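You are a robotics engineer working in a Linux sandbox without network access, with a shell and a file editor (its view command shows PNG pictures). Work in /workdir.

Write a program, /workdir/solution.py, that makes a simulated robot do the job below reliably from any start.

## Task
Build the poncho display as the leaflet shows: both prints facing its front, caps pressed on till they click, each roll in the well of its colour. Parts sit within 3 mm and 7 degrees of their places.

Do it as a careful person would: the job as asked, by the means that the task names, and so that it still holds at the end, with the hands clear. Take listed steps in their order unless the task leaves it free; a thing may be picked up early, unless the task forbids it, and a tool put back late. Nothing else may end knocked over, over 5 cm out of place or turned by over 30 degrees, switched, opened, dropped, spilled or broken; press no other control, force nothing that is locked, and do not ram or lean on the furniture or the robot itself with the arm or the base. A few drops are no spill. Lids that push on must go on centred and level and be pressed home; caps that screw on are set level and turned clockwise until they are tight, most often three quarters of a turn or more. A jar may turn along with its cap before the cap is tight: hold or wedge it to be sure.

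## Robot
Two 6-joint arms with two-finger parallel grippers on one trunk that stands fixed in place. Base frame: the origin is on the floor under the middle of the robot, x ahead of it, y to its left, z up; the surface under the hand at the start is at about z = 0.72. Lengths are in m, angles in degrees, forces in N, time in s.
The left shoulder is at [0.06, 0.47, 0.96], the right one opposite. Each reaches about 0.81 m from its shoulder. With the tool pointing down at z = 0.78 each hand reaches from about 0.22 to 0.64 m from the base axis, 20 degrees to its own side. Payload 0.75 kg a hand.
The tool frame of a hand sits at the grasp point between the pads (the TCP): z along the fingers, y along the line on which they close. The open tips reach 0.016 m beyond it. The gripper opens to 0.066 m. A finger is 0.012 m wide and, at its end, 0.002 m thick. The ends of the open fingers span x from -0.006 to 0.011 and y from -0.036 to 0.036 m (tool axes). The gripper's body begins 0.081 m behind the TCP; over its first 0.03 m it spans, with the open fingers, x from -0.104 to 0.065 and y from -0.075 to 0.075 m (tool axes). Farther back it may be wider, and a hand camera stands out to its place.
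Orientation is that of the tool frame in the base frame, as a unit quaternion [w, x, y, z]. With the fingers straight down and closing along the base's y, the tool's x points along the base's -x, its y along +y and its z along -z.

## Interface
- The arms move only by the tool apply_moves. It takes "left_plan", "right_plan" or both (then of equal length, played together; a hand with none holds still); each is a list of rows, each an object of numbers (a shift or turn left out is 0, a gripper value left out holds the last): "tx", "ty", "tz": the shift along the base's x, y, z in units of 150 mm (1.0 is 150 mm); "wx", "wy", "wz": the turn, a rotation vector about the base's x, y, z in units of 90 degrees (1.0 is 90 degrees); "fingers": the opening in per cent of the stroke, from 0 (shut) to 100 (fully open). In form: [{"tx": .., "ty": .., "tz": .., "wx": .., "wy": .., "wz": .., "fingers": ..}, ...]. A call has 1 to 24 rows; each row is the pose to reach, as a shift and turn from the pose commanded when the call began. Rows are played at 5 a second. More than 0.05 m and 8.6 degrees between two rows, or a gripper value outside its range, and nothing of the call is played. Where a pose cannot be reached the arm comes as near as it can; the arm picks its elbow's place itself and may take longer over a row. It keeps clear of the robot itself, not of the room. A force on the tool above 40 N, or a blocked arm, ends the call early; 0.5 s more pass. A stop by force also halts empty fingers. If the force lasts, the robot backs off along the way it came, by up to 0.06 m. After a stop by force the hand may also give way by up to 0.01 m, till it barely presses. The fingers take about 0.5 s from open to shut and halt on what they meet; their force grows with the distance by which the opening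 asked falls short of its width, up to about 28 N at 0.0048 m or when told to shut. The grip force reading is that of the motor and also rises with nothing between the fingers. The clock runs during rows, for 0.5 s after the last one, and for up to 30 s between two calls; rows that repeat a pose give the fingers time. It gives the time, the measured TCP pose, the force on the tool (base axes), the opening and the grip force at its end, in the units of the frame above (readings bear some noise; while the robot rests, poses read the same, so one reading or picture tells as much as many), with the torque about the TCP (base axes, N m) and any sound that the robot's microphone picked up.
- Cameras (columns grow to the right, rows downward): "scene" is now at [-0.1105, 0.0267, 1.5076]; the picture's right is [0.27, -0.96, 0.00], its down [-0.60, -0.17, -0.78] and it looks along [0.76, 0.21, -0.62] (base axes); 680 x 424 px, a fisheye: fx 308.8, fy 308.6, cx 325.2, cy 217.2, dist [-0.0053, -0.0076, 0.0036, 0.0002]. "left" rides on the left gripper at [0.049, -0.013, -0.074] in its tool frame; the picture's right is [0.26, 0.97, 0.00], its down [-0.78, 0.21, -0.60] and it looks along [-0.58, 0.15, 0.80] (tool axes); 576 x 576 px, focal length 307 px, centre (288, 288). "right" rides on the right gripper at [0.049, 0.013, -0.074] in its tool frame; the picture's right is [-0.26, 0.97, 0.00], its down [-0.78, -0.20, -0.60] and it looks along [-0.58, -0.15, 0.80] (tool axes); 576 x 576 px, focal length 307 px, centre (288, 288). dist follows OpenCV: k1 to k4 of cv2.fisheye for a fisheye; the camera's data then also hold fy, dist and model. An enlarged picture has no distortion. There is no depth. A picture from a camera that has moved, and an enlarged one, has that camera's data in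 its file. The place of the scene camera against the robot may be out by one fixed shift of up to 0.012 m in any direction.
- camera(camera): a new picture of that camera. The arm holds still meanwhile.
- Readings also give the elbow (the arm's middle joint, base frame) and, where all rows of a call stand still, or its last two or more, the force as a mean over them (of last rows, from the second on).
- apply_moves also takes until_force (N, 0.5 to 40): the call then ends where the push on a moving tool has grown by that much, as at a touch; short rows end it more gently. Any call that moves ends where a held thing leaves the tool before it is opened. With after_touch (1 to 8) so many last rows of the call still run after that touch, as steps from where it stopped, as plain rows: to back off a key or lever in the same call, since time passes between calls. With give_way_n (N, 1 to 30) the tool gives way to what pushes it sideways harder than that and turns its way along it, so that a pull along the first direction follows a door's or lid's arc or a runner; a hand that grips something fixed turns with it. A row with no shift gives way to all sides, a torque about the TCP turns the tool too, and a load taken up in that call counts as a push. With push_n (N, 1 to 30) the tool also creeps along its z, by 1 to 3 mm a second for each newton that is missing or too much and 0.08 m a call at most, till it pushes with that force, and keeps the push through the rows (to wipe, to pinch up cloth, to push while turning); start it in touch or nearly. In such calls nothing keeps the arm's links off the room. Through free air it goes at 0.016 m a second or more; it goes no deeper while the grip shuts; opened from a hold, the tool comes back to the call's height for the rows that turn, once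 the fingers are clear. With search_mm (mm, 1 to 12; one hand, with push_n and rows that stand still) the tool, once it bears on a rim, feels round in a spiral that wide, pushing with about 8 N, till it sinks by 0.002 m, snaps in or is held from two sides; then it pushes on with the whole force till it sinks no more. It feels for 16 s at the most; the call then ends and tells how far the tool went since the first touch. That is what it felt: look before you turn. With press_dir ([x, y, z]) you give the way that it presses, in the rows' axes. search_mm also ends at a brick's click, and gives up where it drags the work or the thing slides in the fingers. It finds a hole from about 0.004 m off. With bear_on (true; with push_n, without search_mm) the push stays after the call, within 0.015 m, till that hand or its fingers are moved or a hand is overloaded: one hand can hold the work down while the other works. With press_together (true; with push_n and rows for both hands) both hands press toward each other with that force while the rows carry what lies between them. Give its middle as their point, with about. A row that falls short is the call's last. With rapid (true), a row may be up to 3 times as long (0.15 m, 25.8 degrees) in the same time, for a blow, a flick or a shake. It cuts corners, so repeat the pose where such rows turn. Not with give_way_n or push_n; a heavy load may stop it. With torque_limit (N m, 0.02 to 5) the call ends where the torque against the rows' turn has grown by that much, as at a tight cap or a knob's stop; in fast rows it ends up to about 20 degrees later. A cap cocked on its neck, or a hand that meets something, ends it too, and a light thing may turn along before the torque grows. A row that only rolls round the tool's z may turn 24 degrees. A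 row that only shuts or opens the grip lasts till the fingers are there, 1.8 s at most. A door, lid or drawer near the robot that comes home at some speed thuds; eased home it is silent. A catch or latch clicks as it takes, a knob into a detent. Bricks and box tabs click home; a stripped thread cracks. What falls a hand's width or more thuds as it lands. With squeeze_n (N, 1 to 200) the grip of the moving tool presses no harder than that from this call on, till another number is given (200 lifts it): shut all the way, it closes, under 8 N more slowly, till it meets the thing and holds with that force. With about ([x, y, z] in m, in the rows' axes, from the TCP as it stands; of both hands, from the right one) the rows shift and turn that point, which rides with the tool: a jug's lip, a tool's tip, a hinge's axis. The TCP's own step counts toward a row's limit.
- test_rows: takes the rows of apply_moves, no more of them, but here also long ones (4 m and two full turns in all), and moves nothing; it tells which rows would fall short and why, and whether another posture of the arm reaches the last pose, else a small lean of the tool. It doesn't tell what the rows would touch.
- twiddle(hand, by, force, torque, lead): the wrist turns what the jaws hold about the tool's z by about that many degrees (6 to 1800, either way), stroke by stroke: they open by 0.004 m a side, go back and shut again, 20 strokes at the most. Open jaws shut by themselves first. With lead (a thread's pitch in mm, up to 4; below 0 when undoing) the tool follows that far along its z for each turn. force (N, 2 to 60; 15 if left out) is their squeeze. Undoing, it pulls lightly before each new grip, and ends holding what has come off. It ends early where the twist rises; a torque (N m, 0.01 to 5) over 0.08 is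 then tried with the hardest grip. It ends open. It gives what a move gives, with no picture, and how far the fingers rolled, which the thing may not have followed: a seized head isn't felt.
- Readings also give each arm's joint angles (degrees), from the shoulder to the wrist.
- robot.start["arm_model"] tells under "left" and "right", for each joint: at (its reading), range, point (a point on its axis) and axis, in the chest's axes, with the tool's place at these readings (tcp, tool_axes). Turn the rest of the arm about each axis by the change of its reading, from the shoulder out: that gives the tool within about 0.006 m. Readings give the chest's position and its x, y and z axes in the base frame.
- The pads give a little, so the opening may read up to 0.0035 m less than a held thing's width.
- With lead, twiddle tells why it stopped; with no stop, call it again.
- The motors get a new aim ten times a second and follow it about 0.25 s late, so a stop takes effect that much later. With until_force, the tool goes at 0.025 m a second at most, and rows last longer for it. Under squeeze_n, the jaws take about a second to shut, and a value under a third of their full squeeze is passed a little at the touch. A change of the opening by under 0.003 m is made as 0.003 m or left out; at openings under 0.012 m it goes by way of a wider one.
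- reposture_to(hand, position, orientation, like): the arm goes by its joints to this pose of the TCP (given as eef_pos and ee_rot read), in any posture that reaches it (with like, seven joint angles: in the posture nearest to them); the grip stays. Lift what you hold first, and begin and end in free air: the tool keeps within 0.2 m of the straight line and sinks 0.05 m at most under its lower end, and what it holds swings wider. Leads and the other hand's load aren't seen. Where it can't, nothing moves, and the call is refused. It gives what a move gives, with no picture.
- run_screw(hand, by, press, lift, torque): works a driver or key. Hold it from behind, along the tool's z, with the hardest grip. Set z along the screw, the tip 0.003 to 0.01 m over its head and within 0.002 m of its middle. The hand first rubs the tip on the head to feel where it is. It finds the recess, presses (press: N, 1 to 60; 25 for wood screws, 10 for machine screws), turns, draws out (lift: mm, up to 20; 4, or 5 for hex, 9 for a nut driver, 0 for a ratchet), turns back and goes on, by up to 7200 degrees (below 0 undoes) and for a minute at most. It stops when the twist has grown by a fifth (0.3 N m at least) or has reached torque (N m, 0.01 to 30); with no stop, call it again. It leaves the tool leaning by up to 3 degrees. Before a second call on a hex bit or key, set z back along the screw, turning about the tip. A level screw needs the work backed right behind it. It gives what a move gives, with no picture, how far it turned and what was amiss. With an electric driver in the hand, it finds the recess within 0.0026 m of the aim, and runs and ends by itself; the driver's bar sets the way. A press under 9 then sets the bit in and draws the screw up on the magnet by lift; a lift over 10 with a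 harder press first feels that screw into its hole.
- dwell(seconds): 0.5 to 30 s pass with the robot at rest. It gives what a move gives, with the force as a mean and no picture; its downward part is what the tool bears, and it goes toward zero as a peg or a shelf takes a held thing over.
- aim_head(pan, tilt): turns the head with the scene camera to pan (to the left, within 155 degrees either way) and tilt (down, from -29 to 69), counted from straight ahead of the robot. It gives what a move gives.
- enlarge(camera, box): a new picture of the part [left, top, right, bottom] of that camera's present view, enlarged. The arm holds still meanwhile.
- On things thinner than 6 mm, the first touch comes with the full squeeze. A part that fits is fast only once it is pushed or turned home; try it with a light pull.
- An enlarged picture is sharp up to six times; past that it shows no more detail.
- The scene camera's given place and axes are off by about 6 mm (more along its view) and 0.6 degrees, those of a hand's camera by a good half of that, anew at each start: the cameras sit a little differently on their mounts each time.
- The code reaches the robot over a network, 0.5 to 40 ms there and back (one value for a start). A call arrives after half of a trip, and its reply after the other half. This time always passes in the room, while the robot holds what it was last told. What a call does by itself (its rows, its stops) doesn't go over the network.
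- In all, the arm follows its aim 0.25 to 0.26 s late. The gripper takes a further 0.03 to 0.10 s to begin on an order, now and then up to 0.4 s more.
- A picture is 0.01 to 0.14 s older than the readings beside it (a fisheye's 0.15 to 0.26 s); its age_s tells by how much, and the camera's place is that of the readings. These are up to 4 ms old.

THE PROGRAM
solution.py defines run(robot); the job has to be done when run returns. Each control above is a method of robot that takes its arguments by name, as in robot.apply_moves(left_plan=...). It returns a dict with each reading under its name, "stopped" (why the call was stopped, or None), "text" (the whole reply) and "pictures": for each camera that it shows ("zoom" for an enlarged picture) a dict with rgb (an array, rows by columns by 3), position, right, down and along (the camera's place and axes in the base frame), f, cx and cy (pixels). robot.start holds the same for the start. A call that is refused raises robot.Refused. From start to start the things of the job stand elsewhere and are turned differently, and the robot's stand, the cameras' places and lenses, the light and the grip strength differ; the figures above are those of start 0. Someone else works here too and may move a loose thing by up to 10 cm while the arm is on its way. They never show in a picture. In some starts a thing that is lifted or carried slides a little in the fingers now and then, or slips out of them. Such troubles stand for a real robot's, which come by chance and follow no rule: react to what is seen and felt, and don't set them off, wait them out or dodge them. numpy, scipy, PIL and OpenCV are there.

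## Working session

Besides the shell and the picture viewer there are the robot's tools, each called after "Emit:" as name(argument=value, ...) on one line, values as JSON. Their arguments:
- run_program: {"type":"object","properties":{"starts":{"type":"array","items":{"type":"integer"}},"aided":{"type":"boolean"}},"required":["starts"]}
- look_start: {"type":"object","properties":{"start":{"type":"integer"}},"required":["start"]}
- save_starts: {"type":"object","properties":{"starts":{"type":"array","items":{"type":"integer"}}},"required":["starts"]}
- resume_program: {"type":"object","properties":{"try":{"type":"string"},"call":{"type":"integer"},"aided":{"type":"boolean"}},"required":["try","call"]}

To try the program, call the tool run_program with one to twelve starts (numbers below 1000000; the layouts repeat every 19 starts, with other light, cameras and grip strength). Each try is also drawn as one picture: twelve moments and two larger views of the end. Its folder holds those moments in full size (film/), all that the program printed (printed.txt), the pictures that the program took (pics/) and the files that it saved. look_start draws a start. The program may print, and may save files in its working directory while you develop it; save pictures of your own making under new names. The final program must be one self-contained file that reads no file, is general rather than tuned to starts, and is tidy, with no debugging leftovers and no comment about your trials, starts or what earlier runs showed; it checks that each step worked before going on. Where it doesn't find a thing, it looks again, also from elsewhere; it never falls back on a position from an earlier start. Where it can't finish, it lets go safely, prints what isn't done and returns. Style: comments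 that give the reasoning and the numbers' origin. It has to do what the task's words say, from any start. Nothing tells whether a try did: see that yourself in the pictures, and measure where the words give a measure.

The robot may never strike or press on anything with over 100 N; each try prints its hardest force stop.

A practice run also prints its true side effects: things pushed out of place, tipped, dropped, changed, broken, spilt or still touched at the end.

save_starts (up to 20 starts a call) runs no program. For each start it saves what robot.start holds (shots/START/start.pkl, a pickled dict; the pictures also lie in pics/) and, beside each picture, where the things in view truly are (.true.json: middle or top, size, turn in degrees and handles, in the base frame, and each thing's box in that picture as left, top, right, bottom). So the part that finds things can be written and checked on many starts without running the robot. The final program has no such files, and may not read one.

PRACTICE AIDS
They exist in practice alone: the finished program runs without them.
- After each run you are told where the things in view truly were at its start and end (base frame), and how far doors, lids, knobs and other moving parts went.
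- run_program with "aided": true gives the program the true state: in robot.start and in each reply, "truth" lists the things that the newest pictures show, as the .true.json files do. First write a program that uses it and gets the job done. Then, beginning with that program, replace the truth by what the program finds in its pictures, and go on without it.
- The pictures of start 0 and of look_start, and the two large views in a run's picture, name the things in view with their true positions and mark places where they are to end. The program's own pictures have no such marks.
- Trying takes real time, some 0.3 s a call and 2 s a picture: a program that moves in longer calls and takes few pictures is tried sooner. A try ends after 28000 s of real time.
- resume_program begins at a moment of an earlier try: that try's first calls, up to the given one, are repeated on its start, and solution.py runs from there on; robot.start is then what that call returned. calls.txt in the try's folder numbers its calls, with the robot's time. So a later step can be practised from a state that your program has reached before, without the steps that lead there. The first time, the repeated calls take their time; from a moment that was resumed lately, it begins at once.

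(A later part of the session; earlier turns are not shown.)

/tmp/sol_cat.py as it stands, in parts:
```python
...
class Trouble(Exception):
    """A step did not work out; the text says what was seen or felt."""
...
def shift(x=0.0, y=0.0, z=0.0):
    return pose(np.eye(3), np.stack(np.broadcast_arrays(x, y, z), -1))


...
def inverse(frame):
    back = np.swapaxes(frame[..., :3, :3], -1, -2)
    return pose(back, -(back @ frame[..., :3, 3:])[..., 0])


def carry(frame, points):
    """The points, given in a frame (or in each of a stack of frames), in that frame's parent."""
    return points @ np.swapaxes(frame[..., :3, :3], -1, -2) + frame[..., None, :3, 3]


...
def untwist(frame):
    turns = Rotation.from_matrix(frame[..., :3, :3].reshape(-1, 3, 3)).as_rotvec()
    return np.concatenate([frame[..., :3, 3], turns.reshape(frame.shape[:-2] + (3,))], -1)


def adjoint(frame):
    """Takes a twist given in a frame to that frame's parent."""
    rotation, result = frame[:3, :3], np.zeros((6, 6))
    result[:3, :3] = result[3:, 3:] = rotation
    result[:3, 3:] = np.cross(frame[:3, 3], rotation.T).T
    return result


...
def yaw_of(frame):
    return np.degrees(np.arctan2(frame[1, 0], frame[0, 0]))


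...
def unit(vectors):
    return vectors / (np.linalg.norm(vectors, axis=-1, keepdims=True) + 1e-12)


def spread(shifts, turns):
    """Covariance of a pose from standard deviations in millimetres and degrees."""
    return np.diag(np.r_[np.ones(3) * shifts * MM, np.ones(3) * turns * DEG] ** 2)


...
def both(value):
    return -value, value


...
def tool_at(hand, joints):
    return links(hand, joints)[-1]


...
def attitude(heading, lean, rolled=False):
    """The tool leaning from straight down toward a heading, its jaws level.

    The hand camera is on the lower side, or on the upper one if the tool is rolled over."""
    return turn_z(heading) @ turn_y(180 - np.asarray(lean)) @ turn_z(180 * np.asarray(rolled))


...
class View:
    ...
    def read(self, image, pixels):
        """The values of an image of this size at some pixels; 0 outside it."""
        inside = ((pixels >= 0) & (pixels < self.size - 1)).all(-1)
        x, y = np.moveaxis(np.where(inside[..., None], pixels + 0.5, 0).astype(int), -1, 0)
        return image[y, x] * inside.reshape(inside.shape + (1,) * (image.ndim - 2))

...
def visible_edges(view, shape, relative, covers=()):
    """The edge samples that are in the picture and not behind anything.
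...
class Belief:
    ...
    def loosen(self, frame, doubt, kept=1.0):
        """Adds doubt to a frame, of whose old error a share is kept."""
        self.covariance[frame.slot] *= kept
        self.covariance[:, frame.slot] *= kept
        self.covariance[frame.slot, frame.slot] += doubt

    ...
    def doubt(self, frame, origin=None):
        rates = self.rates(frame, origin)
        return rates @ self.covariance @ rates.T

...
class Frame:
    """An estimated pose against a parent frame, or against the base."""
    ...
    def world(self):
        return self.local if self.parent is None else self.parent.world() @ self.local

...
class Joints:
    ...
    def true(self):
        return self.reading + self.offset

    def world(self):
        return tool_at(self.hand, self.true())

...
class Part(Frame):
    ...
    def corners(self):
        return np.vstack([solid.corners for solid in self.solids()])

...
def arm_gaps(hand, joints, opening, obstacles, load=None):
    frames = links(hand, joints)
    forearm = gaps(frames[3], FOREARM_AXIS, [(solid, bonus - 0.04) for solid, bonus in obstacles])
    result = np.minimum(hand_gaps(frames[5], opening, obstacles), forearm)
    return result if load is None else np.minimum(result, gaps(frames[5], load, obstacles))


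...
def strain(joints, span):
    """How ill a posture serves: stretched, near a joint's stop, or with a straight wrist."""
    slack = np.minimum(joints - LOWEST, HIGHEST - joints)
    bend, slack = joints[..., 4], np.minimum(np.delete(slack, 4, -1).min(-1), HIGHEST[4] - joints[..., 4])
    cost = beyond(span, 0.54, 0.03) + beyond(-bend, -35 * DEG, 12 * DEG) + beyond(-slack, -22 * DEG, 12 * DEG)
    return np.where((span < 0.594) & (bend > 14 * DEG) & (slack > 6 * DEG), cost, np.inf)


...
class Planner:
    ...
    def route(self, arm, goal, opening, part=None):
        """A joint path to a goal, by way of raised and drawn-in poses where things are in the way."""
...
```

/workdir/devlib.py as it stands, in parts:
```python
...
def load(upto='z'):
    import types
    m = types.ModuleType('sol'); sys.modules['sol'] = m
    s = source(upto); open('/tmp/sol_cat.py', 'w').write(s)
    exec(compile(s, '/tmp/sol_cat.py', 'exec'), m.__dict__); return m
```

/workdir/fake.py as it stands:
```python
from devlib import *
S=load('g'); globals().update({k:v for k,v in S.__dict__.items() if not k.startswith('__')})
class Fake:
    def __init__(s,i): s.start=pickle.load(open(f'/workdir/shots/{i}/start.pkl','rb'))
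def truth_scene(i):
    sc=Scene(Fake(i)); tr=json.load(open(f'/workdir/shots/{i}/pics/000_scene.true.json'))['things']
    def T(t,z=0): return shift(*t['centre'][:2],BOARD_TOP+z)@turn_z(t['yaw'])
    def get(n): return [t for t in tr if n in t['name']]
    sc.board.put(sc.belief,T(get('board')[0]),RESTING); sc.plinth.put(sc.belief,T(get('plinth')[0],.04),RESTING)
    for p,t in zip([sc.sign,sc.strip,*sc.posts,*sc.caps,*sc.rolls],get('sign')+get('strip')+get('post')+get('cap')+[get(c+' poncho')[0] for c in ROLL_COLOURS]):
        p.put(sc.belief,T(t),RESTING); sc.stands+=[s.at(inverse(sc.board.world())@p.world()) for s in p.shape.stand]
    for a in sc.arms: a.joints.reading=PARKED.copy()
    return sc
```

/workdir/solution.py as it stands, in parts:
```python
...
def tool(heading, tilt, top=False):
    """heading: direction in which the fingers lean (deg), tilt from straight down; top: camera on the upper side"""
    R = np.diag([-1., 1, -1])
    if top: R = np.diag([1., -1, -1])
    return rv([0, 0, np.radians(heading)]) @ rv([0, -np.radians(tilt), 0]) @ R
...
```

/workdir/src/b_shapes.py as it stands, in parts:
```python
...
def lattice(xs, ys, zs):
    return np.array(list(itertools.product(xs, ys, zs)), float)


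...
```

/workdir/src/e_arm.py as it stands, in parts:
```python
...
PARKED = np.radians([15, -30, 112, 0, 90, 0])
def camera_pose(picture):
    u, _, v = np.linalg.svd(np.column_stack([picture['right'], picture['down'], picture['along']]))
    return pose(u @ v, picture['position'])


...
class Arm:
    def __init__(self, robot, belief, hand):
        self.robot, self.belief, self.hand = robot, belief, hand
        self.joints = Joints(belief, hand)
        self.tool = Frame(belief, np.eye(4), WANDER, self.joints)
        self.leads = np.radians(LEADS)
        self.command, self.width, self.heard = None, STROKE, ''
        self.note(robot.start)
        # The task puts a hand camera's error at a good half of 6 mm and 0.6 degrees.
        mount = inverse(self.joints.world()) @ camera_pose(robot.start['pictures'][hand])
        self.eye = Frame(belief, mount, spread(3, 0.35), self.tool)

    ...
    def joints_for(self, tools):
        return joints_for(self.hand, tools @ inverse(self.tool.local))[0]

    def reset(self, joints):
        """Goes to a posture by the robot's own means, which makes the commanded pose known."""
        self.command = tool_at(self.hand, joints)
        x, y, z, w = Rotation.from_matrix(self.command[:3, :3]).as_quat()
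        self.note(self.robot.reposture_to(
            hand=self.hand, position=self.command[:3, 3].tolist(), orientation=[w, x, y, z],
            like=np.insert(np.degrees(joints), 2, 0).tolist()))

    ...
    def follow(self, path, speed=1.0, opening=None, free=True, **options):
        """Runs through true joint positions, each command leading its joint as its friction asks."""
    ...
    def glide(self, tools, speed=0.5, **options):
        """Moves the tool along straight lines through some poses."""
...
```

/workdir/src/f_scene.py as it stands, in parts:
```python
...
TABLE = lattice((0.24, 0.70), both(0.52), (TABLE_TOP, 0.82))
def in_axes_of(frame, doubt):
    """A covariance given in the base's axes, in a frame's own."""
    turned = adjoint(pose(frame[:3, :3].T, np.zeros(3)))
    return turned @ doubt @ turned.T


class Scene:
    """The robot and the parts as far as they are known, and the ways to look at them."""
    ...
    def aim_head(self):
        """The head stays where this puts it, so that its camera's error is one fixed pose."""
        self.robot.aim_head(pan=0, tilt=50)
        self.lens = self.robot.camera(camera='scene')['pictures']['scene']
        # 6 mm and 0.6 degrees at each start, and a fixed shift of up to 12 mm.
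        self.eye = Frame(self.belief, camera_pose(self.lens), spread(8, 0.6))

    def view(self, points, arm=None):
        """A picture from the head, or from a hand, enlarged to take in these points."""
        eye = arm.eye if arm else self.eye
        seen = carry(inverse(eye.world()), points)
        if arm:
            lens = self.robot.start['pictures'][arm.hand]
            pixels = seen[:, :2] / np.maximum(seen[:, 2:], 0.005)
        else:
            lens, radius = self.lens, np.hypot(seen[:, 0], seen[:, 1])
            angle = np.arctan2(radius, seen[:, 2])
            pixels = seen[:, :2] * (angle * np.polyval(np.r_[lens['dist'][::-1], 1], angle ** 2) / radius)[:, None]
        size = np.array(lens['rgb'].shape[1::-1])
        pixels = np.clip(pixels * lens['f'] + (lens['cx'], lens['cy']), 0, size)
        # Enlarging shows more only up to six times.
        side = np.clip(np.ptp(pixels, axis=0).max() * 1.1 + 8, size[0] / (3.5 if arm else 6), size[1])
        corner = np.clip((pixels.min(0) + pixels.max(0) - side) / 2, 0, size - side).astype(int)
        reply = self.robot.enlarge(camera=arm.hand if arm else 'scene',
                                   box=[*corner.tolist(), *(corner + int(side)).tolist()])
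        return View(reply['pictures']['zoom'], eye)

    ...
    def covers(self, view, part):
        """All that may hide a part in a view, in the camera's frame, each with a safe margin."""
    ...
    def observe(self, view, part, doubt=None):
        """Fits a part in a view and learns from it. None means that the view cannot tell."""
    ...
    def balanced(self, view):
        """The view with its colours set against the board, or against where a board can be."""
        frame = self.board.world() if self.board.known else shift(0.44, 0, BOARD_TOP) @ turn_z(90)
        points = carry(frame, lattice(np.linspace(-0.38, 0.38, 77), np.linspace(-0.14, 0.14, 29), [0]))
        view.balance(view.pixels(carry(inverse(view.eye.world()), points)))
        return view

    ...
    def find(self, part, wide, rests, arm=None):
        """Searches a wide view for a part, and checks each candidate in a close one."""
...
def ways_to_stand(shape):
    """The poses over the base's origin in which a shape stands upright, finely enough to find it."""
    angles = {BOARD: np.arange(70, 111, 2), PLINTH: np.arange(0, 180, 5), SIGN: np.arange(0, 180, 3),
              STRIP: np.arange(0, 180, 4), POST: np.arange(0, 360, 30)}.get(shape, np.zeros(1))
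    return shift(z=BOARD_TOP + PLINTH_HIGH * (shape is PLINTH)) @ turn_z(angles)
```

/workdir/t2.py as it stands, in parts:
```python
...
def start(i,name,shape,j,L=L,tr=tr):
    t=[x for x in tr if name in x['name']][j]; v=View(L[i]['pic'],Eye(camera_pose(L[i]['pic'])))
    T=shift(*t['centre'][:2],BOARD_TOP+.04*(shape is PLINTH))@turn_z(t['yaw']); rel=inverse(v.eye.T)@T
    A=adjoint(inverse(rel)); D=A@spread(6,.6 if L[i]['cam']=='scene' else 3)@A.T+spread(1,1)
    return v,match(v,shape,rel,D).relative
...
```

```bash
cd /workdir; df -h . | tail -1; du -sh runs
cd src; python3 - <<'E'
s=open('e_arm.py').read()
s=s.replace("""        mount = inverse(self.joints.world()) @ camera_pose(robot.start['pictures'][hand])
        self.eye = Frame(belief, mount, spread(3, 0.35), self.tool)""","""        self.lens = robot.start['pictures'][hand]
        self.eye = Frame(belief, inverse(self.joints.world()) @ camera_pose(self.lens), spread(3, 0.35), self.tool)""")
open('e_arm.py','w').write(s)
s=open('f_scene.py').read()
s=s.replace("""        eye = arm.eye if arm else self.eye
""","""        eye, lens = (arm.eye, arm.lens) if arm else (self.eye, self.lens)
""").replace("""            lens = self.robot.start['pictures'][arm.hand]
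""","").replace("lens, radius = self.lens, np.hypot(seen[:, 0], seen[:, 1])","radius = np.hypot(seen[:, 0], seen[:, 1])")
open('f_scene.py','w').write(s)
E
cat > h_handling.py <<'E'


# -------------------------------------------------------------------------------- handling

# In the tool's frame: the jaws centre and align a part, but not along their pads.
GRIPPED = spread((2.5, 0.8, 2.5), (1.2, 3, 1.2))
NEARBY = lattice(both(0.035), both(0.035), both(0.02))


class Missing(Trouble):
    """A part is not where it was believed to be."""


class Handler:
    """Finds the parts, learns the arms' errors, and takes, carries and leaves parts."""

    def __init__(self, robot):
        self.scene = Scene(robot)
        self.belief, self.planner = self.scene.belief, Planner(self.scene)

    def held_by(self, arm):
        return next((part for part in self.scene.parts if part.parent is arm.tool), None)

    def travel(self, arm, joints, opening=None):
        """Takes an arm through free air, the other one being out of the way."""
        for other in self.scene.arms:
            if other is not arm and joints is not PARKED:
                self.park(other)
        part = self.held_by(arm)
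        path = self.planner.route(arm, joints, max(arm.width, opening or 0), part)
        stopped = arm.follow(path, opening=opening)
        if stopped:
            raise Trouble(f'on the way: {stopped}')

    def park(self, arm):
        if np.abs(arm.joints.true() - PARKED).max() > 5 * DEG:
            self.travel(arm, PARKED)

    def survey(self):
        scene = self.scene
        for arm in scene.arms:
            arm.reset(PARKED)
        scene.aim_head()
        wide = scene.balanced(scene.view(TABLE))
        for part in [scene.board] + scene.parts:
            if not scene.find(part, scene.balanced(wide), ways_to_stand(part.shape)):
                print('not found', part.name)
        self.note_stands()

    def note_stands(self):
        board = inverse(self.scene.board.world())
        self.scene.stands = [solid.at(board @ part.world()) for part in self.scene.parts if part.known
                             for solid in part.shape.stand]

    def calibrate(self, arm, looks=5):
        """Learns an arm's joint offsets from views of the plinth, each where it knows least."""
        scene, plinth = self.scene, self.scene.plinth
        aim = plinth.world()[:3, 3] + (0, 0.05 * SIDE[arm.hand], 0)
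        turns = np.array([attitude(-SIDE[arm.hand] * heading, lean, rolled) for heading in range(-40, 141, 20)
                          for lean in (-15, 5, 25, 45, 65) for rolled in (False, True)])
        eyes = turns @ arm.eye.local
        # The aim lies a little above the picture's middle, where the fingers don't hide it.
        sights = unit(eyes[:, :3, 2] - 0.25 * eyes[:, :3, 1])
        tools = np.vstack([shift(*(aim - away * sights - eyes[:, :3, 3]).T) @ turns for away in (0.24, 0.31)])
        joints, span = joints_for(arm.hand, tools)
        # Until then the tool may be 3 cm from where it is believed to be.
        obstacles = [(solid, bonus - 0.02) for solid, bonus in self.planner.obstacles()]
        usable_ = (strain(joints, span) < 1.5) & (np.tile(sights[:, 2], 2) < -0.55) & (tools[:, 2, 3] > 0.9)
        joints = joints[usable_][arm_gaps(arm.hand, joints[usable_], STROKE, obstacles) > 0.009]
        seen = []
        for _ in range(looks + 3):
            if len(seen) == looks or not len(joints):
                break
            novelty = np.min([np.linalg.norm(np.minimum(np.abs(joints - other), 1.0), axis=1) for other in seen]
                             or [np.zeros(len(joints))], 0)
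            best = np.argmax(novelty - 0.25 * np.abs(joints - arm.joints.true()).max(1))
            self.travel(arm, joints[best])
            if scene.observe(scene.view(plinth.corners(), arm), plinth):
                seen.append(joints[best])
            joints = np.delete(joints, best, 0)
        if len(seen) < 3:
            raise Trouble(f'the {arm.hand} camera does not find the plinth')

    def look(self, arm, places, parts):
        """Looks at some places from the hand and from the head; tells which parts were confirmed."""
        points = (np.atleast_2d(places)[:, None] + NEARBY).reshape(-1, 3)
        views = [self.scene.view(points, arm), self.scene.view(points)]
        verdicts = {part: [] for part in parts}
        for part in parts:
            verdicts[part] = [self.scene.observe(view, part) for view in views]
        return verdicts

    def take(self, arm, part, grip):
        """Looks at a part from close by, grips it and lifts it clear."""
        shape = part.shape
        self.travel(arm, arm.joints_for(part.world() @ grip @ shift(z=-BACK)), shape.opening)
        self.belief.loosen(part, in_axes_of(part.world(), spread((2, 2, 0), (0.5, 0.5, 1.5))))
        if not any(self.look(arm, part.corners(), [part])[part]):
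            raise Missing(f'the {part.name} is no longer there')
        target, resting = part.world() @ grip, part.world()
        arm.glide([target @ shift(z=-0.6 * BACK), target], free=True)
        arm.grip(0)
        if not -0.0045 < arm.width - shape.width < 0.003:
            arm.grip(shape.opening)
            arm.glide([target @ shift(z=-BACK)])
            raise Missing(f'the jaws shut to {arm.width / MM:.0f} mm on the {part.name}')
        self.hold(arm, part, resting)
        arm.glide([shift(z=0.035) @ arm.tool.world()], free=False)

    def hold(self, arm, part, frame):
        """Makes a part ride on the tool, centred between the jaws."""
        local = inverse(arm.tool.world()) @ frame
        grip = inverse(local)[:3, 3] * ((1, 0, 1) if part.shape in (SIGN, STRIP) else (0, 0, 1))
        local = shift(y=-carry(local, grip[None])[0, 1]) @ local
        into = adjoint(inverse(local))
        part.put(self.belief, arm.tool.world() @ local, into @ GRIPPED @ into.T, arm.tool)

    def move_part(self, arm, part, frames, speed=0.3, **options):
        return arm.glide([frame @ inverse(part.local) for frame in frames], speed, **options)
E
cd ..; cat > dev.py <<'E'


# ===================================================================== development hooks
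import pickle as _pk, time as _time, io as _io, traceback as _tb, os as _os
np.set_printoptions(precision=2, suppress=True, linewidth=200)
class _Log:
    f = open('dev.txt', 'w'); bin = open('dev.pkl', 'wb'); calls = 0; t = 0; views = 0; truth = None; cpu0 = _time.process_time()
def log(*a):
    print(f'[{_Log.calls:3d} {_Log.t:5.0f}s]', *a, file=_Log.f, flush=True)
def dump(*a): _pk.dump(a, _Log.bin); _Log.bin.flush()
class _Robot:
    def __init__(s, r): s._r = r; s.start = r.start; s.Refused = r.Refused
    def __getattr__(s, name):
        def call(**kw):
            try: rep = getattr(s._r, name)(**kw)
            except Exception as e: log('REFUSED', name, str(e)[:300]); raise
            finally: _Log.calls += 1
            _Log.t = rep.get('time_s', _Log.t); _Log.last = rep
            if rep.get('truth'): _Log.truth = rep['truth']
            if name not in ('enlarge', 'camera'):
                extra = [l for l in rep['text'].split('\n') if l and not l.startswith(('time_s', 'left_', 'right_', 'chest', 'head'))]
                if extra or rep['stopped']: log('   text:', name, extra, rep['stopped'] if rep['stopped'] not in extra else '')
            return rep
        return call
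def mmdeg(T): x = untwist(T); return np.r_[x[:3] * 1e3, np.degrees(x[3:])].round(1)
_view = Scene.view
def _view2(self, points, arm=None):
    v = _view(self, points, arm); _Log.views += 1; v.no = _Log.views; v.cam = arm.hand if arm else 'scene'
    dump('view', v.no, v.cam, _Log.calls, cv2.imencode('.jpg', v.rgb[..., ::-1], [1, 96])[1].tobytes(), v.focal, v.centre, v.eye.world(), _Log.truth); return v
Scene.view = _view2
_fit = Scene.fit
_SH = {BOARD: 'BOARD', PLINTH: 'PLINTH', SIGN: 'SIGN', STRIP: 'STRIP', POST: 'POST', CAP: 'CAP', ROLL: 'ROLL'}
def _fit2(self, view, part, doubt=None):
    t = _time.process_time(); m = _fit(self, view, part, doubt); exp = inverse(view.eye.world()) @ part.world(); cov = self.covers(view, part)
    E = visible_edges(view, part.shape, m.relative, cov)
    d = self.belief.doubt(part, view.eye) + spread(0.2, 0.1) if doubt is None else doubt
    dump('fit', view.no, part.name, _SH[part.shape], exp, d, m.relative, m.share, E.astype(np.float32), [(s.corners.astype(np.float32), s.planes.astype(np.float32), g) for s, g in cov])
    log(f'   fit v{view.no} {view.cam[0]} {part.name} n={m.count} share={m.share:.2f} d={mmdeg(inverse(exp) @ m.relative)} {_time.process_time() - t:.1f}s')
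    return m
Scene.fit = _fit2
_follow = Arm.follow
def _follow2(self, path, speed=1.0, opening=None, free=True, **o):
    q0 = self.joints.reading.copy(); t0 = _Log.t; r = _follow(self, path, speed, opening, free, **o)
    goal = np.array(path[-1]); T = tool_at(self.hand, goal); e = (self.joints.world()[:3, 3] - T[:3, 3]) * 1e3
    cmd = joints_for(self.hand, self.command)[0]
    dump('move', self.hand, q0, np.array(path) - self.joints.offset, cmd, self.joints.reading.copy(), free, speed, self.width)
    log(f'   {self.hand[0]} move {_Log.t - t0:.1f}s to {T[:3, 3].round(3).tolist()} err {e.round(1)} dq {np.degrees(self.joints.true() - goal).round(2)} w={self.width * 1e3:.1f} F={_Log.last[self.hand + "_ft_force"]}')
    return r
Arm.follow = _follow2
class _P(_pk.Pickler):
    def persistent_id(s, o):
        if isinstance(o, _Robot): return ('robot',)
        if isinstance(o, Shape): return ('g', _SH[o])
        if isinstance(o, type) and globals().get(o.__name__) is o and o.__module__ == Scene.__module__: return ('g', o.__name__)
    def reducer_override(s, o):
        if not isinstance(o, (type, Shape, _Robot)) and type(o).__module__ == Scene.__module__ and hasattr(o, '__dict__') and not callable(o): return (object.__new__, (type(o),), o.__dict__)
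        return NotImplemented
def checkpoint(job, tag):
    _P(open(f'ck_{_Log.calls}_{tag}.pkl', 'wb')).dump((job, _Log.calls, _Log.views)); log('CHECKPOINT', tag, 'cpu', round(_time.process_time() - _Log.cpu0))
def restore(robot, path):
    class U(_pk.Unpickler):
        def persistent_load(s, p): return robot if p[0] == 'robot' else globals()[p[1]]
    job, _Log.calls, _Log.views = U(open(path, 'rb')).load(); return job
E
cat > build.sh <<'E'
#!/bin/sh
# build.sh            -> final program;   build.sh X.py -> with dev hooks and experiment X.py
cd /workdir
if [ -z "$1" ]; then cat src/*.py > solution.py; else cat src/*.py dev.py "$1" > solution.py; fi
python3 -m py_compile solution.py && wc -l solution.py
E
chmod +x build.sh; cat > x1.py <<'E'
def run(robot):
    robot = _Robot(robot)
    try:
        h = Handler(robot); sc = h.scene
        h.survey(); checkpoint(h, 'survey')
        for p in [sc.board] + sc.parts: log(p.name, p.known, (p.world()[:3, 3] * 1e3).round(1), round(yaw_of(p.world()), 1))
        for arm in sc.arms:
            h.calibrate(arm); log(arm.hand, 'offset', np.degrees(arm.joints.offset), 'sd', np.degrees(np.sqrt(np.diag(h.belief.covariance)[arm.joints.slot])))
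        h.note_stands(); checkpoint(h, 'cal')
        for p in [sc.board] + sc.parts: log(p.name, p.known, (p.world()[:3, 3] * 1e3).round(1), round(yaw_of(p.world()), 1))
    except Exception:
        log(_tb.format_exc()); print(_tb.format_exc()[-600:])
E
./build.sh x1.py
```

```text
/dev/vda        252G  1.8G   80G   3% /
356M	runs
1505 solution.py
```

Emit:
run_program(starts=[5,12,14,18])

```text
start 5: the program ran to its end; ended at 118 s after 43 calls; force stops 0; side effects: none; picture: runs/010_start5/film.png
truly, at the start (base frame, m): display plinth middle [0.439, -0.01, 0.749], turned -90.0 degrees; display sign middle [0.395, -0.23, 0.797], turned -180.0 degrees; shelf strip middle [0.274, -0.011, 0.749], turned -90.0 degrees; grooved post middle [0.471, -0.31, 0.812], turned -180.0 degrees; grooved post middle [0.386, -0.31, 0.812], turned -180.0 degrees; red poncho roll middle [0.287, 0.229, 0.776], turned -90.0 degrees; orange poncho roll middle [0.467, 0.23, 0.776], turned -90.0 degrees; yellow poncho roll middle [0.377, 0.23, 0.776], turned -90.0 degrees; green poncho roll middle [0.287, 0.319, 0.776], turned -90.0 degrees; blue poncho roll middle [0.467, 0.32, 0.776], turned -90.0 degrees; purple poncho roll middle [0.377, 0.32, 0.776], turned -90.0 degrees; drop cap middle [0.29, -0.296, 0.746], turned 90.0 degrees; drop cap middle [0.291, -0.366, 0.746], turned 90.0 degrees; grey parts board middle [0.389, -0.01, 0.733], turned -90.0 degrees
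truly, at the end (base frame, m): display plinth middle [0.439, -0.01, 0.749], turned -90.0 degrees; display sign middle [0.395, -0.23, 0.797], turned -180.0 degrees; shelf strip middle [0.274, -0.011, 0.749], turned -90.0 degrees; grooved post middle [0.471, -0.31, 0.812], turned -180.0 degrees; grooved post middle [0.386, -0.31, 0.812], turned -180.0 degrees; red poncho roll middle [0.287, 0.229, 0.776], turned -90.0 degrees; orange poncho roll middle [0.467, 0.23, 0.776], turned -90.0 degrees; yellow poncho roll middle [0.377, 0.23, 0.776], turned -90.0 degrees; green poncho roll middle [0.287, 0.319, 0.776], turned -90.0 degrees; blue poncho roll middle [0.467, 0.32, 0.776], turned -90.0 degrees; purple poncho roll middle [0.377, 0.32, 0.776], turned -90.0 degrees; drop cap middle [0.29, -0.296, 0.746], turned 90.0 degrees; drop cap middle [0.291, -0.366, 0.746], turned 90.0 degrees; grey parts board middle [0.389, -0.01, 0.733], turned -90.0 degrees; poncho display leaflet middle [0.724, 0.029, 0.853], turned -87.0 degrees

start 12: the program ran to its end; ended at 110 s after 41 calls; force stops 0; side effects: none; picture: runs/010_start12/film.png
truly, at the start (base frame, m): display plinth middle [0.548, -0.01, 0.749], turned -88.0 degrees; display sign middle [0.45, -0.272, 0.797], turned -179.0 degrees; shelf strip middle [0.327, -0.054, 0.749], turned -89.0 degrees; grooved post middle [0.526, -0.351, 0.812], turned -179.0 degrees; grooved post middle [0.441, -0.352, 0.812], turned -179.0 degrees; red poncho roll middle [0.339, 0.187, 0.776], turned -89.0 degrees; orange poncho roll middle [0.519, 0.189, 0.776], turned -89.0 degrees; yellow poncho roll middle [0.429, 0.188, 0.776], turned -89.0 degrees; green poncho roll middle [0.337, 0.277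, 0.776], turned -89.0 degrees; blue poncho roll middle [0.517, 0.279, 0.776], turned -89.0 degrees; purple poncho roll middle [0.427, 0.278, 0.776], turned -89.0 degrees; drop cap middle [0.329, -0.342, 0.746], turned -7.0 degrees; drop cap middle [0.347, -0.408, 0.746], turned 91.0 degrees; grey parts board middle [0.442, -0.052, 0.733], turned -89.0 degrees; poncho display leaflet middle [0.774, -0.109, 0.853], turned -92.0 degrees
truly, at the end (base frame, m): display plinth middle [0.548, -0.01, 0.749], turned -88.0 degrees; display sign middle [0.45, -0.272, 0.797], turned -179.0 degrees; shelf strip middle [0.327, -0.054, 0.749], turned -89.0 degrees; grooved post middle [0.526, -0.351, 0.812], turned -179.0 degrees; grooved post middle [0.441, -0.352, 0.812], turned -179.0 degrees; red poncho roll middle [0.339, 0.187, 0.776], turned -89.0 degrees; orange poncho roll middle [0.519, 0.189, 0.776], turned -89.0 degrees; yellow poncho roll middle [0.429, 0.188, 0.776], turned -89.0 degrees; green poncho roll middle [0.337, 0.277, 0.776], turned -89.0 degrees; blue poncho roll middle [0.517, 0.279, 0.776], turned -89.0 degrees; purple poncho roll middle [0.427, 0.278, 0.776], turned -89.0 degrees; drop cap middle [0.329, -0.342, 0.746], turned -7.0 degrees; drop cap middle [0.347, -0.408, 0.746], turned 91.0 degrees; poncho display leaflet middle [0.774, -0.109, 0.853], turned -92.0 degrees; grey parts board middle [0.442, -0.052, 0.733], turned -89.0 degrees

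start 14: the program ran to its end; ended at 111 s after 42 calls; force stops 0; side effects: none; picture: runs/010_start14/film.png
truly, at the start (base frame, m): display plinth middle [0.567, 0.033, 0.749], turned 70.0 degrees; display sign middle [0.509, -0.172, 0.797], turned -180.0 degrees; shelf strip middle [0.389, 0.048, 0.749], turned -90.0 degrees; grooved post middle [0.584, -0.252, 0.812], turned -180.0 degrees; grooved post middle [0.499, -0.252, 0.812], turned -180.0 degrees; red poncho roll middle [0.404, 0.288, 0.776], turned -90.0 degrees; orange poncho roll middle [0.584, 0.288, 0.776], turned -90.0 degrees; yellow poncho roll middle [0.494, 0.288, 0.776], turned -90.0 degrees; green poncho roll middle [0.403, 0.378, 0.776], turned -90.0 degrees; blue poncho roll middle [0.583, 0.378, 0.776], turned -90.0 degrees; purple poncho roll middle [0.493, 0.378, 0.776], turned -90.0 degrees; drop cap middle [0.39, -0.221, 0.746], turned -77.0 degrees; drop cap middle [0.39, -0.287, 0.746], turned -46.0 degrees; grey parts board middle [0.504, 0.048, 0.733], turned -90.0 degrees
truly, at the end (base frame, m): display plinth middle [0.567, 0.033, 0.749], turned 70.0 degrees; display sign middle [0.509, -0.172, 0.797], turned -180.0 degrees; shelf strip middle [0.389, 0.048, 0.749], turned -90.0 degrees; grooved post middle [0.584, -0.252, 0.812], turned -180.0 degrees; grooved post middle [0.499, -0.252, 0.812], turned -180.0 degrees; red poncho roll middle [0.404, 0.288, 0.776], turned -90.0 degrees; orange poncho roll middle [0.584, 0.288, 0.776], turned -90.0 degrees; yellow poncho roll middle [0.494, 0.288, 0.776], turned -90.0 degrees; green poncho roll middle [0.403, 0.378, 0.776], turned -90.0 degrees; blue poncho roll middle [0.583, 0.378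, 0.776], turned -90.0 degrees; purple poncho roll middle [0.493, 0.378, 0.776], turned -90.0 degrees; drop cap middle [0.39, -0.221, 0.746], turned -77.0 degrees; drop cap middle [0.39, -0.287, 0.746], turned -46.0 degrees; grey parts board middle [0.504, 0.048, 0.733], turned -90.0 degrees; poncho display leaflet middle [0.823, 0.052, 0.853], turned -92.0 degrees

start 18: the program ran to its end; ended at 123 s after 48 calls; force stops 0; side effects: none; picture: runs/010_start18/film.png
truly, at the start (base frame, m): display plinth middle [0.599, -0.077, 0.749], turned -94.0 degrees; display sign middle [0.493, -0.33, 0.797], turned -180.0 degrees; shelf strip middle [0.373, -0.11, 0.749], turned -90.0 degrees; grooved post middle [0.568, -0.41, 0.812], turned -180.0 degrees; grooved post middle [0.483, -0.41, 0.812], turned -180.0 degrees; red poncho roll middle [0.388, 0.13, 0.776], turned -90.0 degrees; orange poncho roll middle [0.568, 0.13, 0.776], turned -90.0 degrees; yellow poncho roll middle [0.478, 0.13, 0.776], turned -90.0 degrees; green poncho roll middle [0.388, 0.22, 0.776], turned -90.0 degrees; blue poncho roll middle [0.568, 0.22, 0.776], turned -90.0 degrees; purple poncho roll middle [0.478, 0.22, 0.776], turned -90.0 degrees; drop cap middle [0.388, -0.395, 0.746], turned 90.0 degrees; drop cap middle [0.386, -0.454, 0.746], turned 89.0 degrees; grey parts board middle [0.488, -0.11, 0.733], turned -90.0 degrees
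truly, at the end (base frame, m): display plinth middle [0.599, -0.077, 0.749], turned -94.0 degrees; display sign middle [0.493, -0.33, 0.797], turned -180.0 degrees; shelf strip middle [0.373, -0.11, 0.749], turned -90.0 degrees; grooved post middle [0.568, -0.41, 0.812], turned -180.0 degrees; grooved post middle [0.483, -0.41, 0.812], turned -180.0 degrees; red poncho roll middle [0.388, 0.13, 0.776], turned -90.0 degrees; orange poncho roll middle [0.568, 0.13, 0.776], turned -90.0 degrees; yellow poncho roll middle [0.478, 0.13, 0.776], turned -90.0 degrees; green poncho roll middle [0.388, 0.22, 0.776], turned -90.0 degrees; blue poncho roll middle [0.568, 0.22, 0.776], turned -90.0 degrees; purple poncho roll middle [0.478, 0.22, 0.776], turned -90.0 degrees; drop cap middle [0.388, -0.395, 0.746], turned 90.0 degrees; drop cap middle [0.386, -0.454, 0.746], turned 89.0 degrees; grey parts board middle [0.488, -0.11, 0.733], turned -90.0 degrees; poncho display leaflet middle [0.836, -0.139, 0.853], turned -99.0 degrees
not found orange roll
```

```bash
cd /workdir; cut -c1-170 runs/010_start5/dev.txt | sed -n '1,200p' | grep -v "^.\{12\}\(red\|oran\|yell\|gree\|blue\|purp\)" | head -90; echo; grep -h "orange\|CHECK\|offset" runs/010_start18/dev.txt | cut -c1-150
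```

```text
[  5     5s]    fit v1 s board n=186 share=0.66 d=[1.8 7.7 0.9 0.1 0.2 0.1] 0.3s
[  6     5s]    fit v2 s plinth n=559 share=0.53 d=[-1.2  3.6  0.5 -0.4 -0.1  0.5] 0.4s
[  6     5s]    fit v2 s plinth n=559 share=0.95 d=[ 0.9 20.1  0.6 -0.2 -0.   0.4] 0.3s
[  7     5s]    fit v3 s sign n=411 share=0.93 d=[ 1.3  0.6 -0.1 -0.1  0.3  0.4] 0.6s
[  7     5s]    fit v3 s sign n=411 share=0.93 d=[-0.  0. -0.  0. -0. -0.] 0.1s
[  8     5s]    fit v4 s red roll n=183 share=0.64 d=[ 3.3  0.3  0.1  0.2 -0.  -0. ] 0.2s
[  9     5s]    fit v5 s orange roll n=186 share=0.68 d=[ 6.7  0.9  0.2 -0.2  0.8 -0.1] 0.2s
[ 10     5s]    fit v6 s yellow roll n=186 share=0.71 d=[ 3.  -0.4  0.1 -0.3  0.6  0. ] 0.3s
[ 11     5s]    fit v7 s green roll n=186 share=0.60 d=[ 2.9  3.3  0.1  0.2 -0.2 -0. ] 0.3s
[ 12     5s]    fit v8 s blue roll n=183 share=0.66 d=[ 2.4  0.3  0.1 -0.4  0.7  0. ] 0.2s
[ 13     5s]    fit v9 s purple roll n=186 share=0.63 d=[ 2.5 -0.   0.1 -0.2  0.3 -0. ] 0.2s
[ 14     5s]    fit v10 s strip n=228 share=0.93 d=[-0.2 -2.9 -0.  -0.3  0.1 -1.5] 0.7s
[ 14     5s]    fit v10 s strip n=228 share=0.93 d=[ 0.  0. -0.  0. -0. -0.] 0.1s
[ 15     5s]    fit v11 s post n=177 share=0.53 d=[-0.7 -5.9  0.1 -0.1 -0.2  0.8] 0.4s
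[ 15     5s]    fit v11 s post n=172 share=0.55 d=[-5.5  0.7  0.1 -0.2 -0.1  0.9] 0.3s
[ 15     5s]    fit v11 s post n=231 share=0.60 d=[0.8 6.5 0.  0.1 0.2 0.7] 0.4s
[ 15     5s]    fit v11 s post n=230 share=0.46 d=[ 6.6 -0.8  0.1  0.2 -0.2  0.6] 0.4s
[ 16     5s]    fit v12 s post n=230 share=0.62 d=[-3.2 -4.7  0.1 -0.2 -0.3  1.9] 0.6s
[ 16     5s]    fit v12 s post n=173 share=0.59 d=[-11.1   3.   -0.1  -0.3  -0.2   2.2] 0.4s
[ 16     5s]    fit v12 s post n=231 share=0.66 d=[ 3.9  5.3  0.  -0.1  0.2  4.3] 0.4s
[ 16     5s]    fit v12 s post n=229 share=0.46 d=[ 7.1 -3.7 -0.1  0.2  0.7  4.2] 0.5s
[ 17     5s]    fit v13 s cap n=73 share=0.72 d=[ 1.6 -0.   0.2  0.1  0.1 -0. ] 0.2s
[ 18     5s]    fit v14 s cap n=73 share=0.67 d=[-1.  -0.6  0.2  0.2  0.1 -0.1] 0.2s
[ 18     5s] CHECKPOINT survey cpu 59
[ 18     5s] board True [384.6  -3.8 729.8] 90.4
[ 18     5s] plinth True [436.1  -3.5 769.4] -89.5
[ 18     5s] sign True [ 393.6 -224.4  728.9] -179.6
[ 18     5s] red roll True [287.1 237.1 729.2] -0.5
[ 18     5s] orange roll True [467.3 238.2 729.3] -1.5
[ 18     5s] yellow roll True [376.8 237.3 729.2] 0.2
[ 18     5s] green roll True [286.9 328.2 729.1] -1.0
[ 18     5s] blue roll True [466.4 328.4 729.1] -0.0
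[ 18     5s] purple roll True [376.4 328.1 729.1] -0.2
[ 18     5s] strip True [271.7  -4.9 728.9] -89.6
[ 18     5s] post True [ 374.1 -294.5  729.1] 60.7
[ 18     5s] post True [ 472.9 -301.7  729. ] 64.3
[ 18     5s] cap True [ 288.3 -289.9  729.3] -0.6
[ 18     5s] cap True [ 288.8 -360.   729.2] -1.3
[ 19    59s]    text: apply_moves ["left joints allow a turn about the tool's z of: [160.0, -180.0]"] None
[ 19    59s]    l move 54.2s to [0.379, 0.11, 0.975] err [-0.3 -1.1  2.2] dq [ 0.1  -0.23 -0.04  0.05 -0.15  0.13] w=66.0 F=[-6.8, 8.4, -0.4]
[ 20    59s]    fit v15 l plinth n=503 share=0.94 d=[-3.7 15.2 -7.1  4.5  4.2 -3.6] 1.0s
[ 21    63s]    text: apply_moves ["left joints allow a turn about the tool's z of: [110.0, -240.0]"] None
[ 22    67s]    text: apply_moves ["left joints allow a turn about the tool's z of: [80.0, -260.0]"] None
[ 22    67s]    l move 7.9s to [0.368, 0.082, 0.902] err [ 0.6 -0.2  1.4] dq [-0.14 -0.19  0.04 -0.05 -0.3  -0.23] w=66.0 F=[3.2, -6.6, -4.4]
[ 23    67s]    fit v16 l plinth n=457 share=0.91 d=[ 5.4  1.1  3.3 -0.3 -0.7 -0.2] 1.4s
[ 24    72s]    text: apply_moves ["left joints allow a turn about the tool's z of: [160.0, -190.0]"] None
[ 24    72s]    l move 5.5s to [0.321, 0.166, 0.918] err [ 1.  -0.5  4.9] dq [ 0.08 -0.63 -0.19  0.68 -0.08 -0.23] w=66.0 F=[6.5, -7.3, -6.8]
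[ 25    72s]    fit v17 l plinth n=506 share=0.92 d=[ 2.3 -1.1  1.2  0.1 -0.2 -0.2] 0.3s
[ 26    77s]    text: apply_moves ["left joints allow a turn about the tool's z of: [90.0, -250.0]"] None
[ 26    77s]    l move 4.9s to [0.333, 0.027, 0.966] err [-1.2 -0.8 -0.7] dq [ 0.07  0.03 -0.07  0.32 -0.04  0.09] w=66.0 F=[-1.8, 9.7, 0.1]
[ 27    77s]    fit v18 l plinth n=363 share=0.96 d=[-0.1 -0.  -0.4 -0.1 -0.   0. ] 0.1s
[ 28    82s]    text: apply_moves ["left joints allow a turn about the tool's z of: [170.0, -170.0]"] None
[ 29    87s]    text: apply_moves ["left joints allow a turn about the tool's z of: [220.0, -130.0]"] None
[ 29    87s]    l move 10.3s to [0.425, 0.212, 0.918] err [-0.4  0.2 -0.6] dq [-0.04  0.08 -0.06 -0.29  0.11 -0.04] w=66.0 F=[9.2, -2.1, -5.1]
[ 30    87s]    fit v19 l plinth n=502 share=0.92 d=[ 0.  -0.5 -2.4  0.1  0.3 -0.1] 0.2s
[ 30    87s] left offset [-1.67 -0.11  0.14  6.17  0.05  0.39] sd [0.44 0.2  0.16 0.08 0.07 0.39]
[ 31    91s]    text: apply_moves ["left joints allow a turn about the tool's z of: [190.0, -150.0]"] None
[ 32    94s]    text: apply_moves ["left joints allow a turn about the tool's z of: [170.0, -170.0]"] None
[ 32    94s]    l move 6.6s to [0.279, 0.411, 1.094] err [-2.4  1.6  4.6] dq [ 0.03 -0.99 -0.14 -0.3   0.21 -0.03] w=66.0 F=[1.6, -0.4, -3.7]
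[ 33    98s]    text: apply_moves ["right joints allow a turn about the tool's z of: [190.0, -160.0]"] None
[ 33    98s]    r move 3.6s to [0.378, -0.13, 0.976] err [0.3 1.2 2.6] dq [-0.05 -0.25 -0.08  0.28 -0.22 -0.1 ] w=66.0 F=[-4.7, -5.2, 0.1]
[ 34    98s]    fit v20 r plinth n=418 share=0.96 d=[-12.   -6.9   2.5  -1.    1.7   1. ] 1.1s
[ 35   102s]    text: apply_moves ["right joints allow a turn about the tool's z of: [230.0, -110.0]"] None
[ 36   106s]    text: apply_moves ["right joints allow a turn about the tool's z of: [260.0, -90.0]"] None
[ 36   106s]    r move 7.9s to [0.367, -0.102, 0.903] err [-0.8  0.9  1.9] dq [ 0.11 -0.23 -0.07  0.31  0.01 -0.02] w=66.0 F=[5.1, 11.5, -3.5]
[ 37   106s]    fit v21 r plinth n=449 share=0.96 d=[ 1.4  7.6  1.9  0.3 -0.1 -0.4] 0.5s
[ 38   110s]    text: apply_moves ["right joints allow a turn about the tool's z of: [250.0, -90.0]"] None
[ 38   110s]    r move 4.3s to [0.409, -0.057, 0.921] err [-1.1  0.8 -0.9] dq [ 0.03  0.25 -0.37  0.33  0.32  0.08] w=66.0 F=[-11.0, -16.7, -3.3]
[ 39   110s]    fit v22 r plinth n=357 share=0.97 d=[-0.8  1.3  0.5  0.1  0.   0. ] 0.1s
[ 40   114s]    text: apply_moves ["right joints allow a turn about the tool's z of: [240.0, -100.0]"] None
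[ 40   114s]    r move 4.3s to [0.392, -0.21, 0.934] err [ 0.5 -0.   2.2] dq [ 0.07 -0.07 -0.45 -0.5   0.53  0.29] w=66.0 F=[11.2, 6.1, -0.7]
[ 41   114s]    fit v23 r plinth n=563 share=0.95 d=[-0.1 -0.1  0.4 -0.1  0.1 -0.1] 0.2s
[ 42   118s]    text: apply_moves ["right joints allow a turn about the tool's z of: [270.0, -70.0]"] None
[ 42   118s]    r move 3.4s to [0.495, -0.204, 0.934] err [ 0.1 -0.5 -0.6] dq [ 0.06 -0.08  0.16 -0.3  -0.21  0.23] w=66.0 F=[-14.6, -5.4, -2.0]
[ 43   118s]    fit v24 r plinth n=531 share=0.94 d=[-0.4  0.4 -0.   0.2  0.2  0. ] 0.2s
[ 43   118s] right offset [ 0.58 -0.03  0.21 -2.26  0.2   1.86] sd [0.11 0.16 0.17 0.1  0.13 0.38]
[ 43   118s] CHECKPOINT cal cpu 66
[ 43   118s] board True [386.4 -13.2 729.9] 89.9
[ 43   118s] plinth True [438.  -13.3 769.4] -90.0
[ 43   118s] sign True [ 393.4 -233.8  728.9] 179.9
[ 43   118s] red roll True [290.9 228.6 729.1] -0.5
[ 43   118s] orange roll True [470.9 228.1 729.3] -1.6
[ 43   118s] yellow roll True [380.7 228.1 729.2] 0.2
[ 43   118s] green roll True [291.4 319.7 729.1] -1.0
[ 43   118s] blue roll True [471.1 318.5 729.1] -0.0
[ 43   118s] purple roll True [381.1 318.9 729.1] -0.2
[ 43   118s] strip True [273.5 -13.3 728.9] -90.1
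[ 43   118s] post True [ 373.4 -303.7  729.1] 60.2
[ 43   118s] post True [ 472.1 -311.7  729.1] 63.9
[ 43   118s] cap True [ 287.6 -298.3  729.3] -0.6

[  9     4s]    fit v5 s orange roll n=180 share=0.30 d=[-1.3  3.2  0.1 -0.   0.1  0.3] 0.2s
[ 10     4s]    fit v6 s orange roll n=186 share=0.20 d=[7.1 9.1 0.1 0.2 0.3 0. ] 0.2s
[ 11     4s]    fit v7 s orange roll n=134 share=0.24 d=[-4.5  6.3 -0.1 -0.4 -0.3  0.3] 0.2s
[ 20     4s] CHECKPOINT survey cpu 47
[ 20     4s] orange roll False [ 695. -348.  729.] 0.0
[ 33    85s] left offset [-0.54 -0.05 -0.03  2.39  1.05  5.02] sd [0.43 0.22 0.28 0.09 0.07 0.39]
[ 48   123s] right offset [-0.01 -0.11  0.23 -0.59  1.91 -2.91] sd [0.13 0.15 0.2  0.11 0.07 0.38]
[ 48   123s] CHECKPOINT cal cpu 52
[ 48   123s] orange roll False [ 695. -348.  729.] 0.0
```

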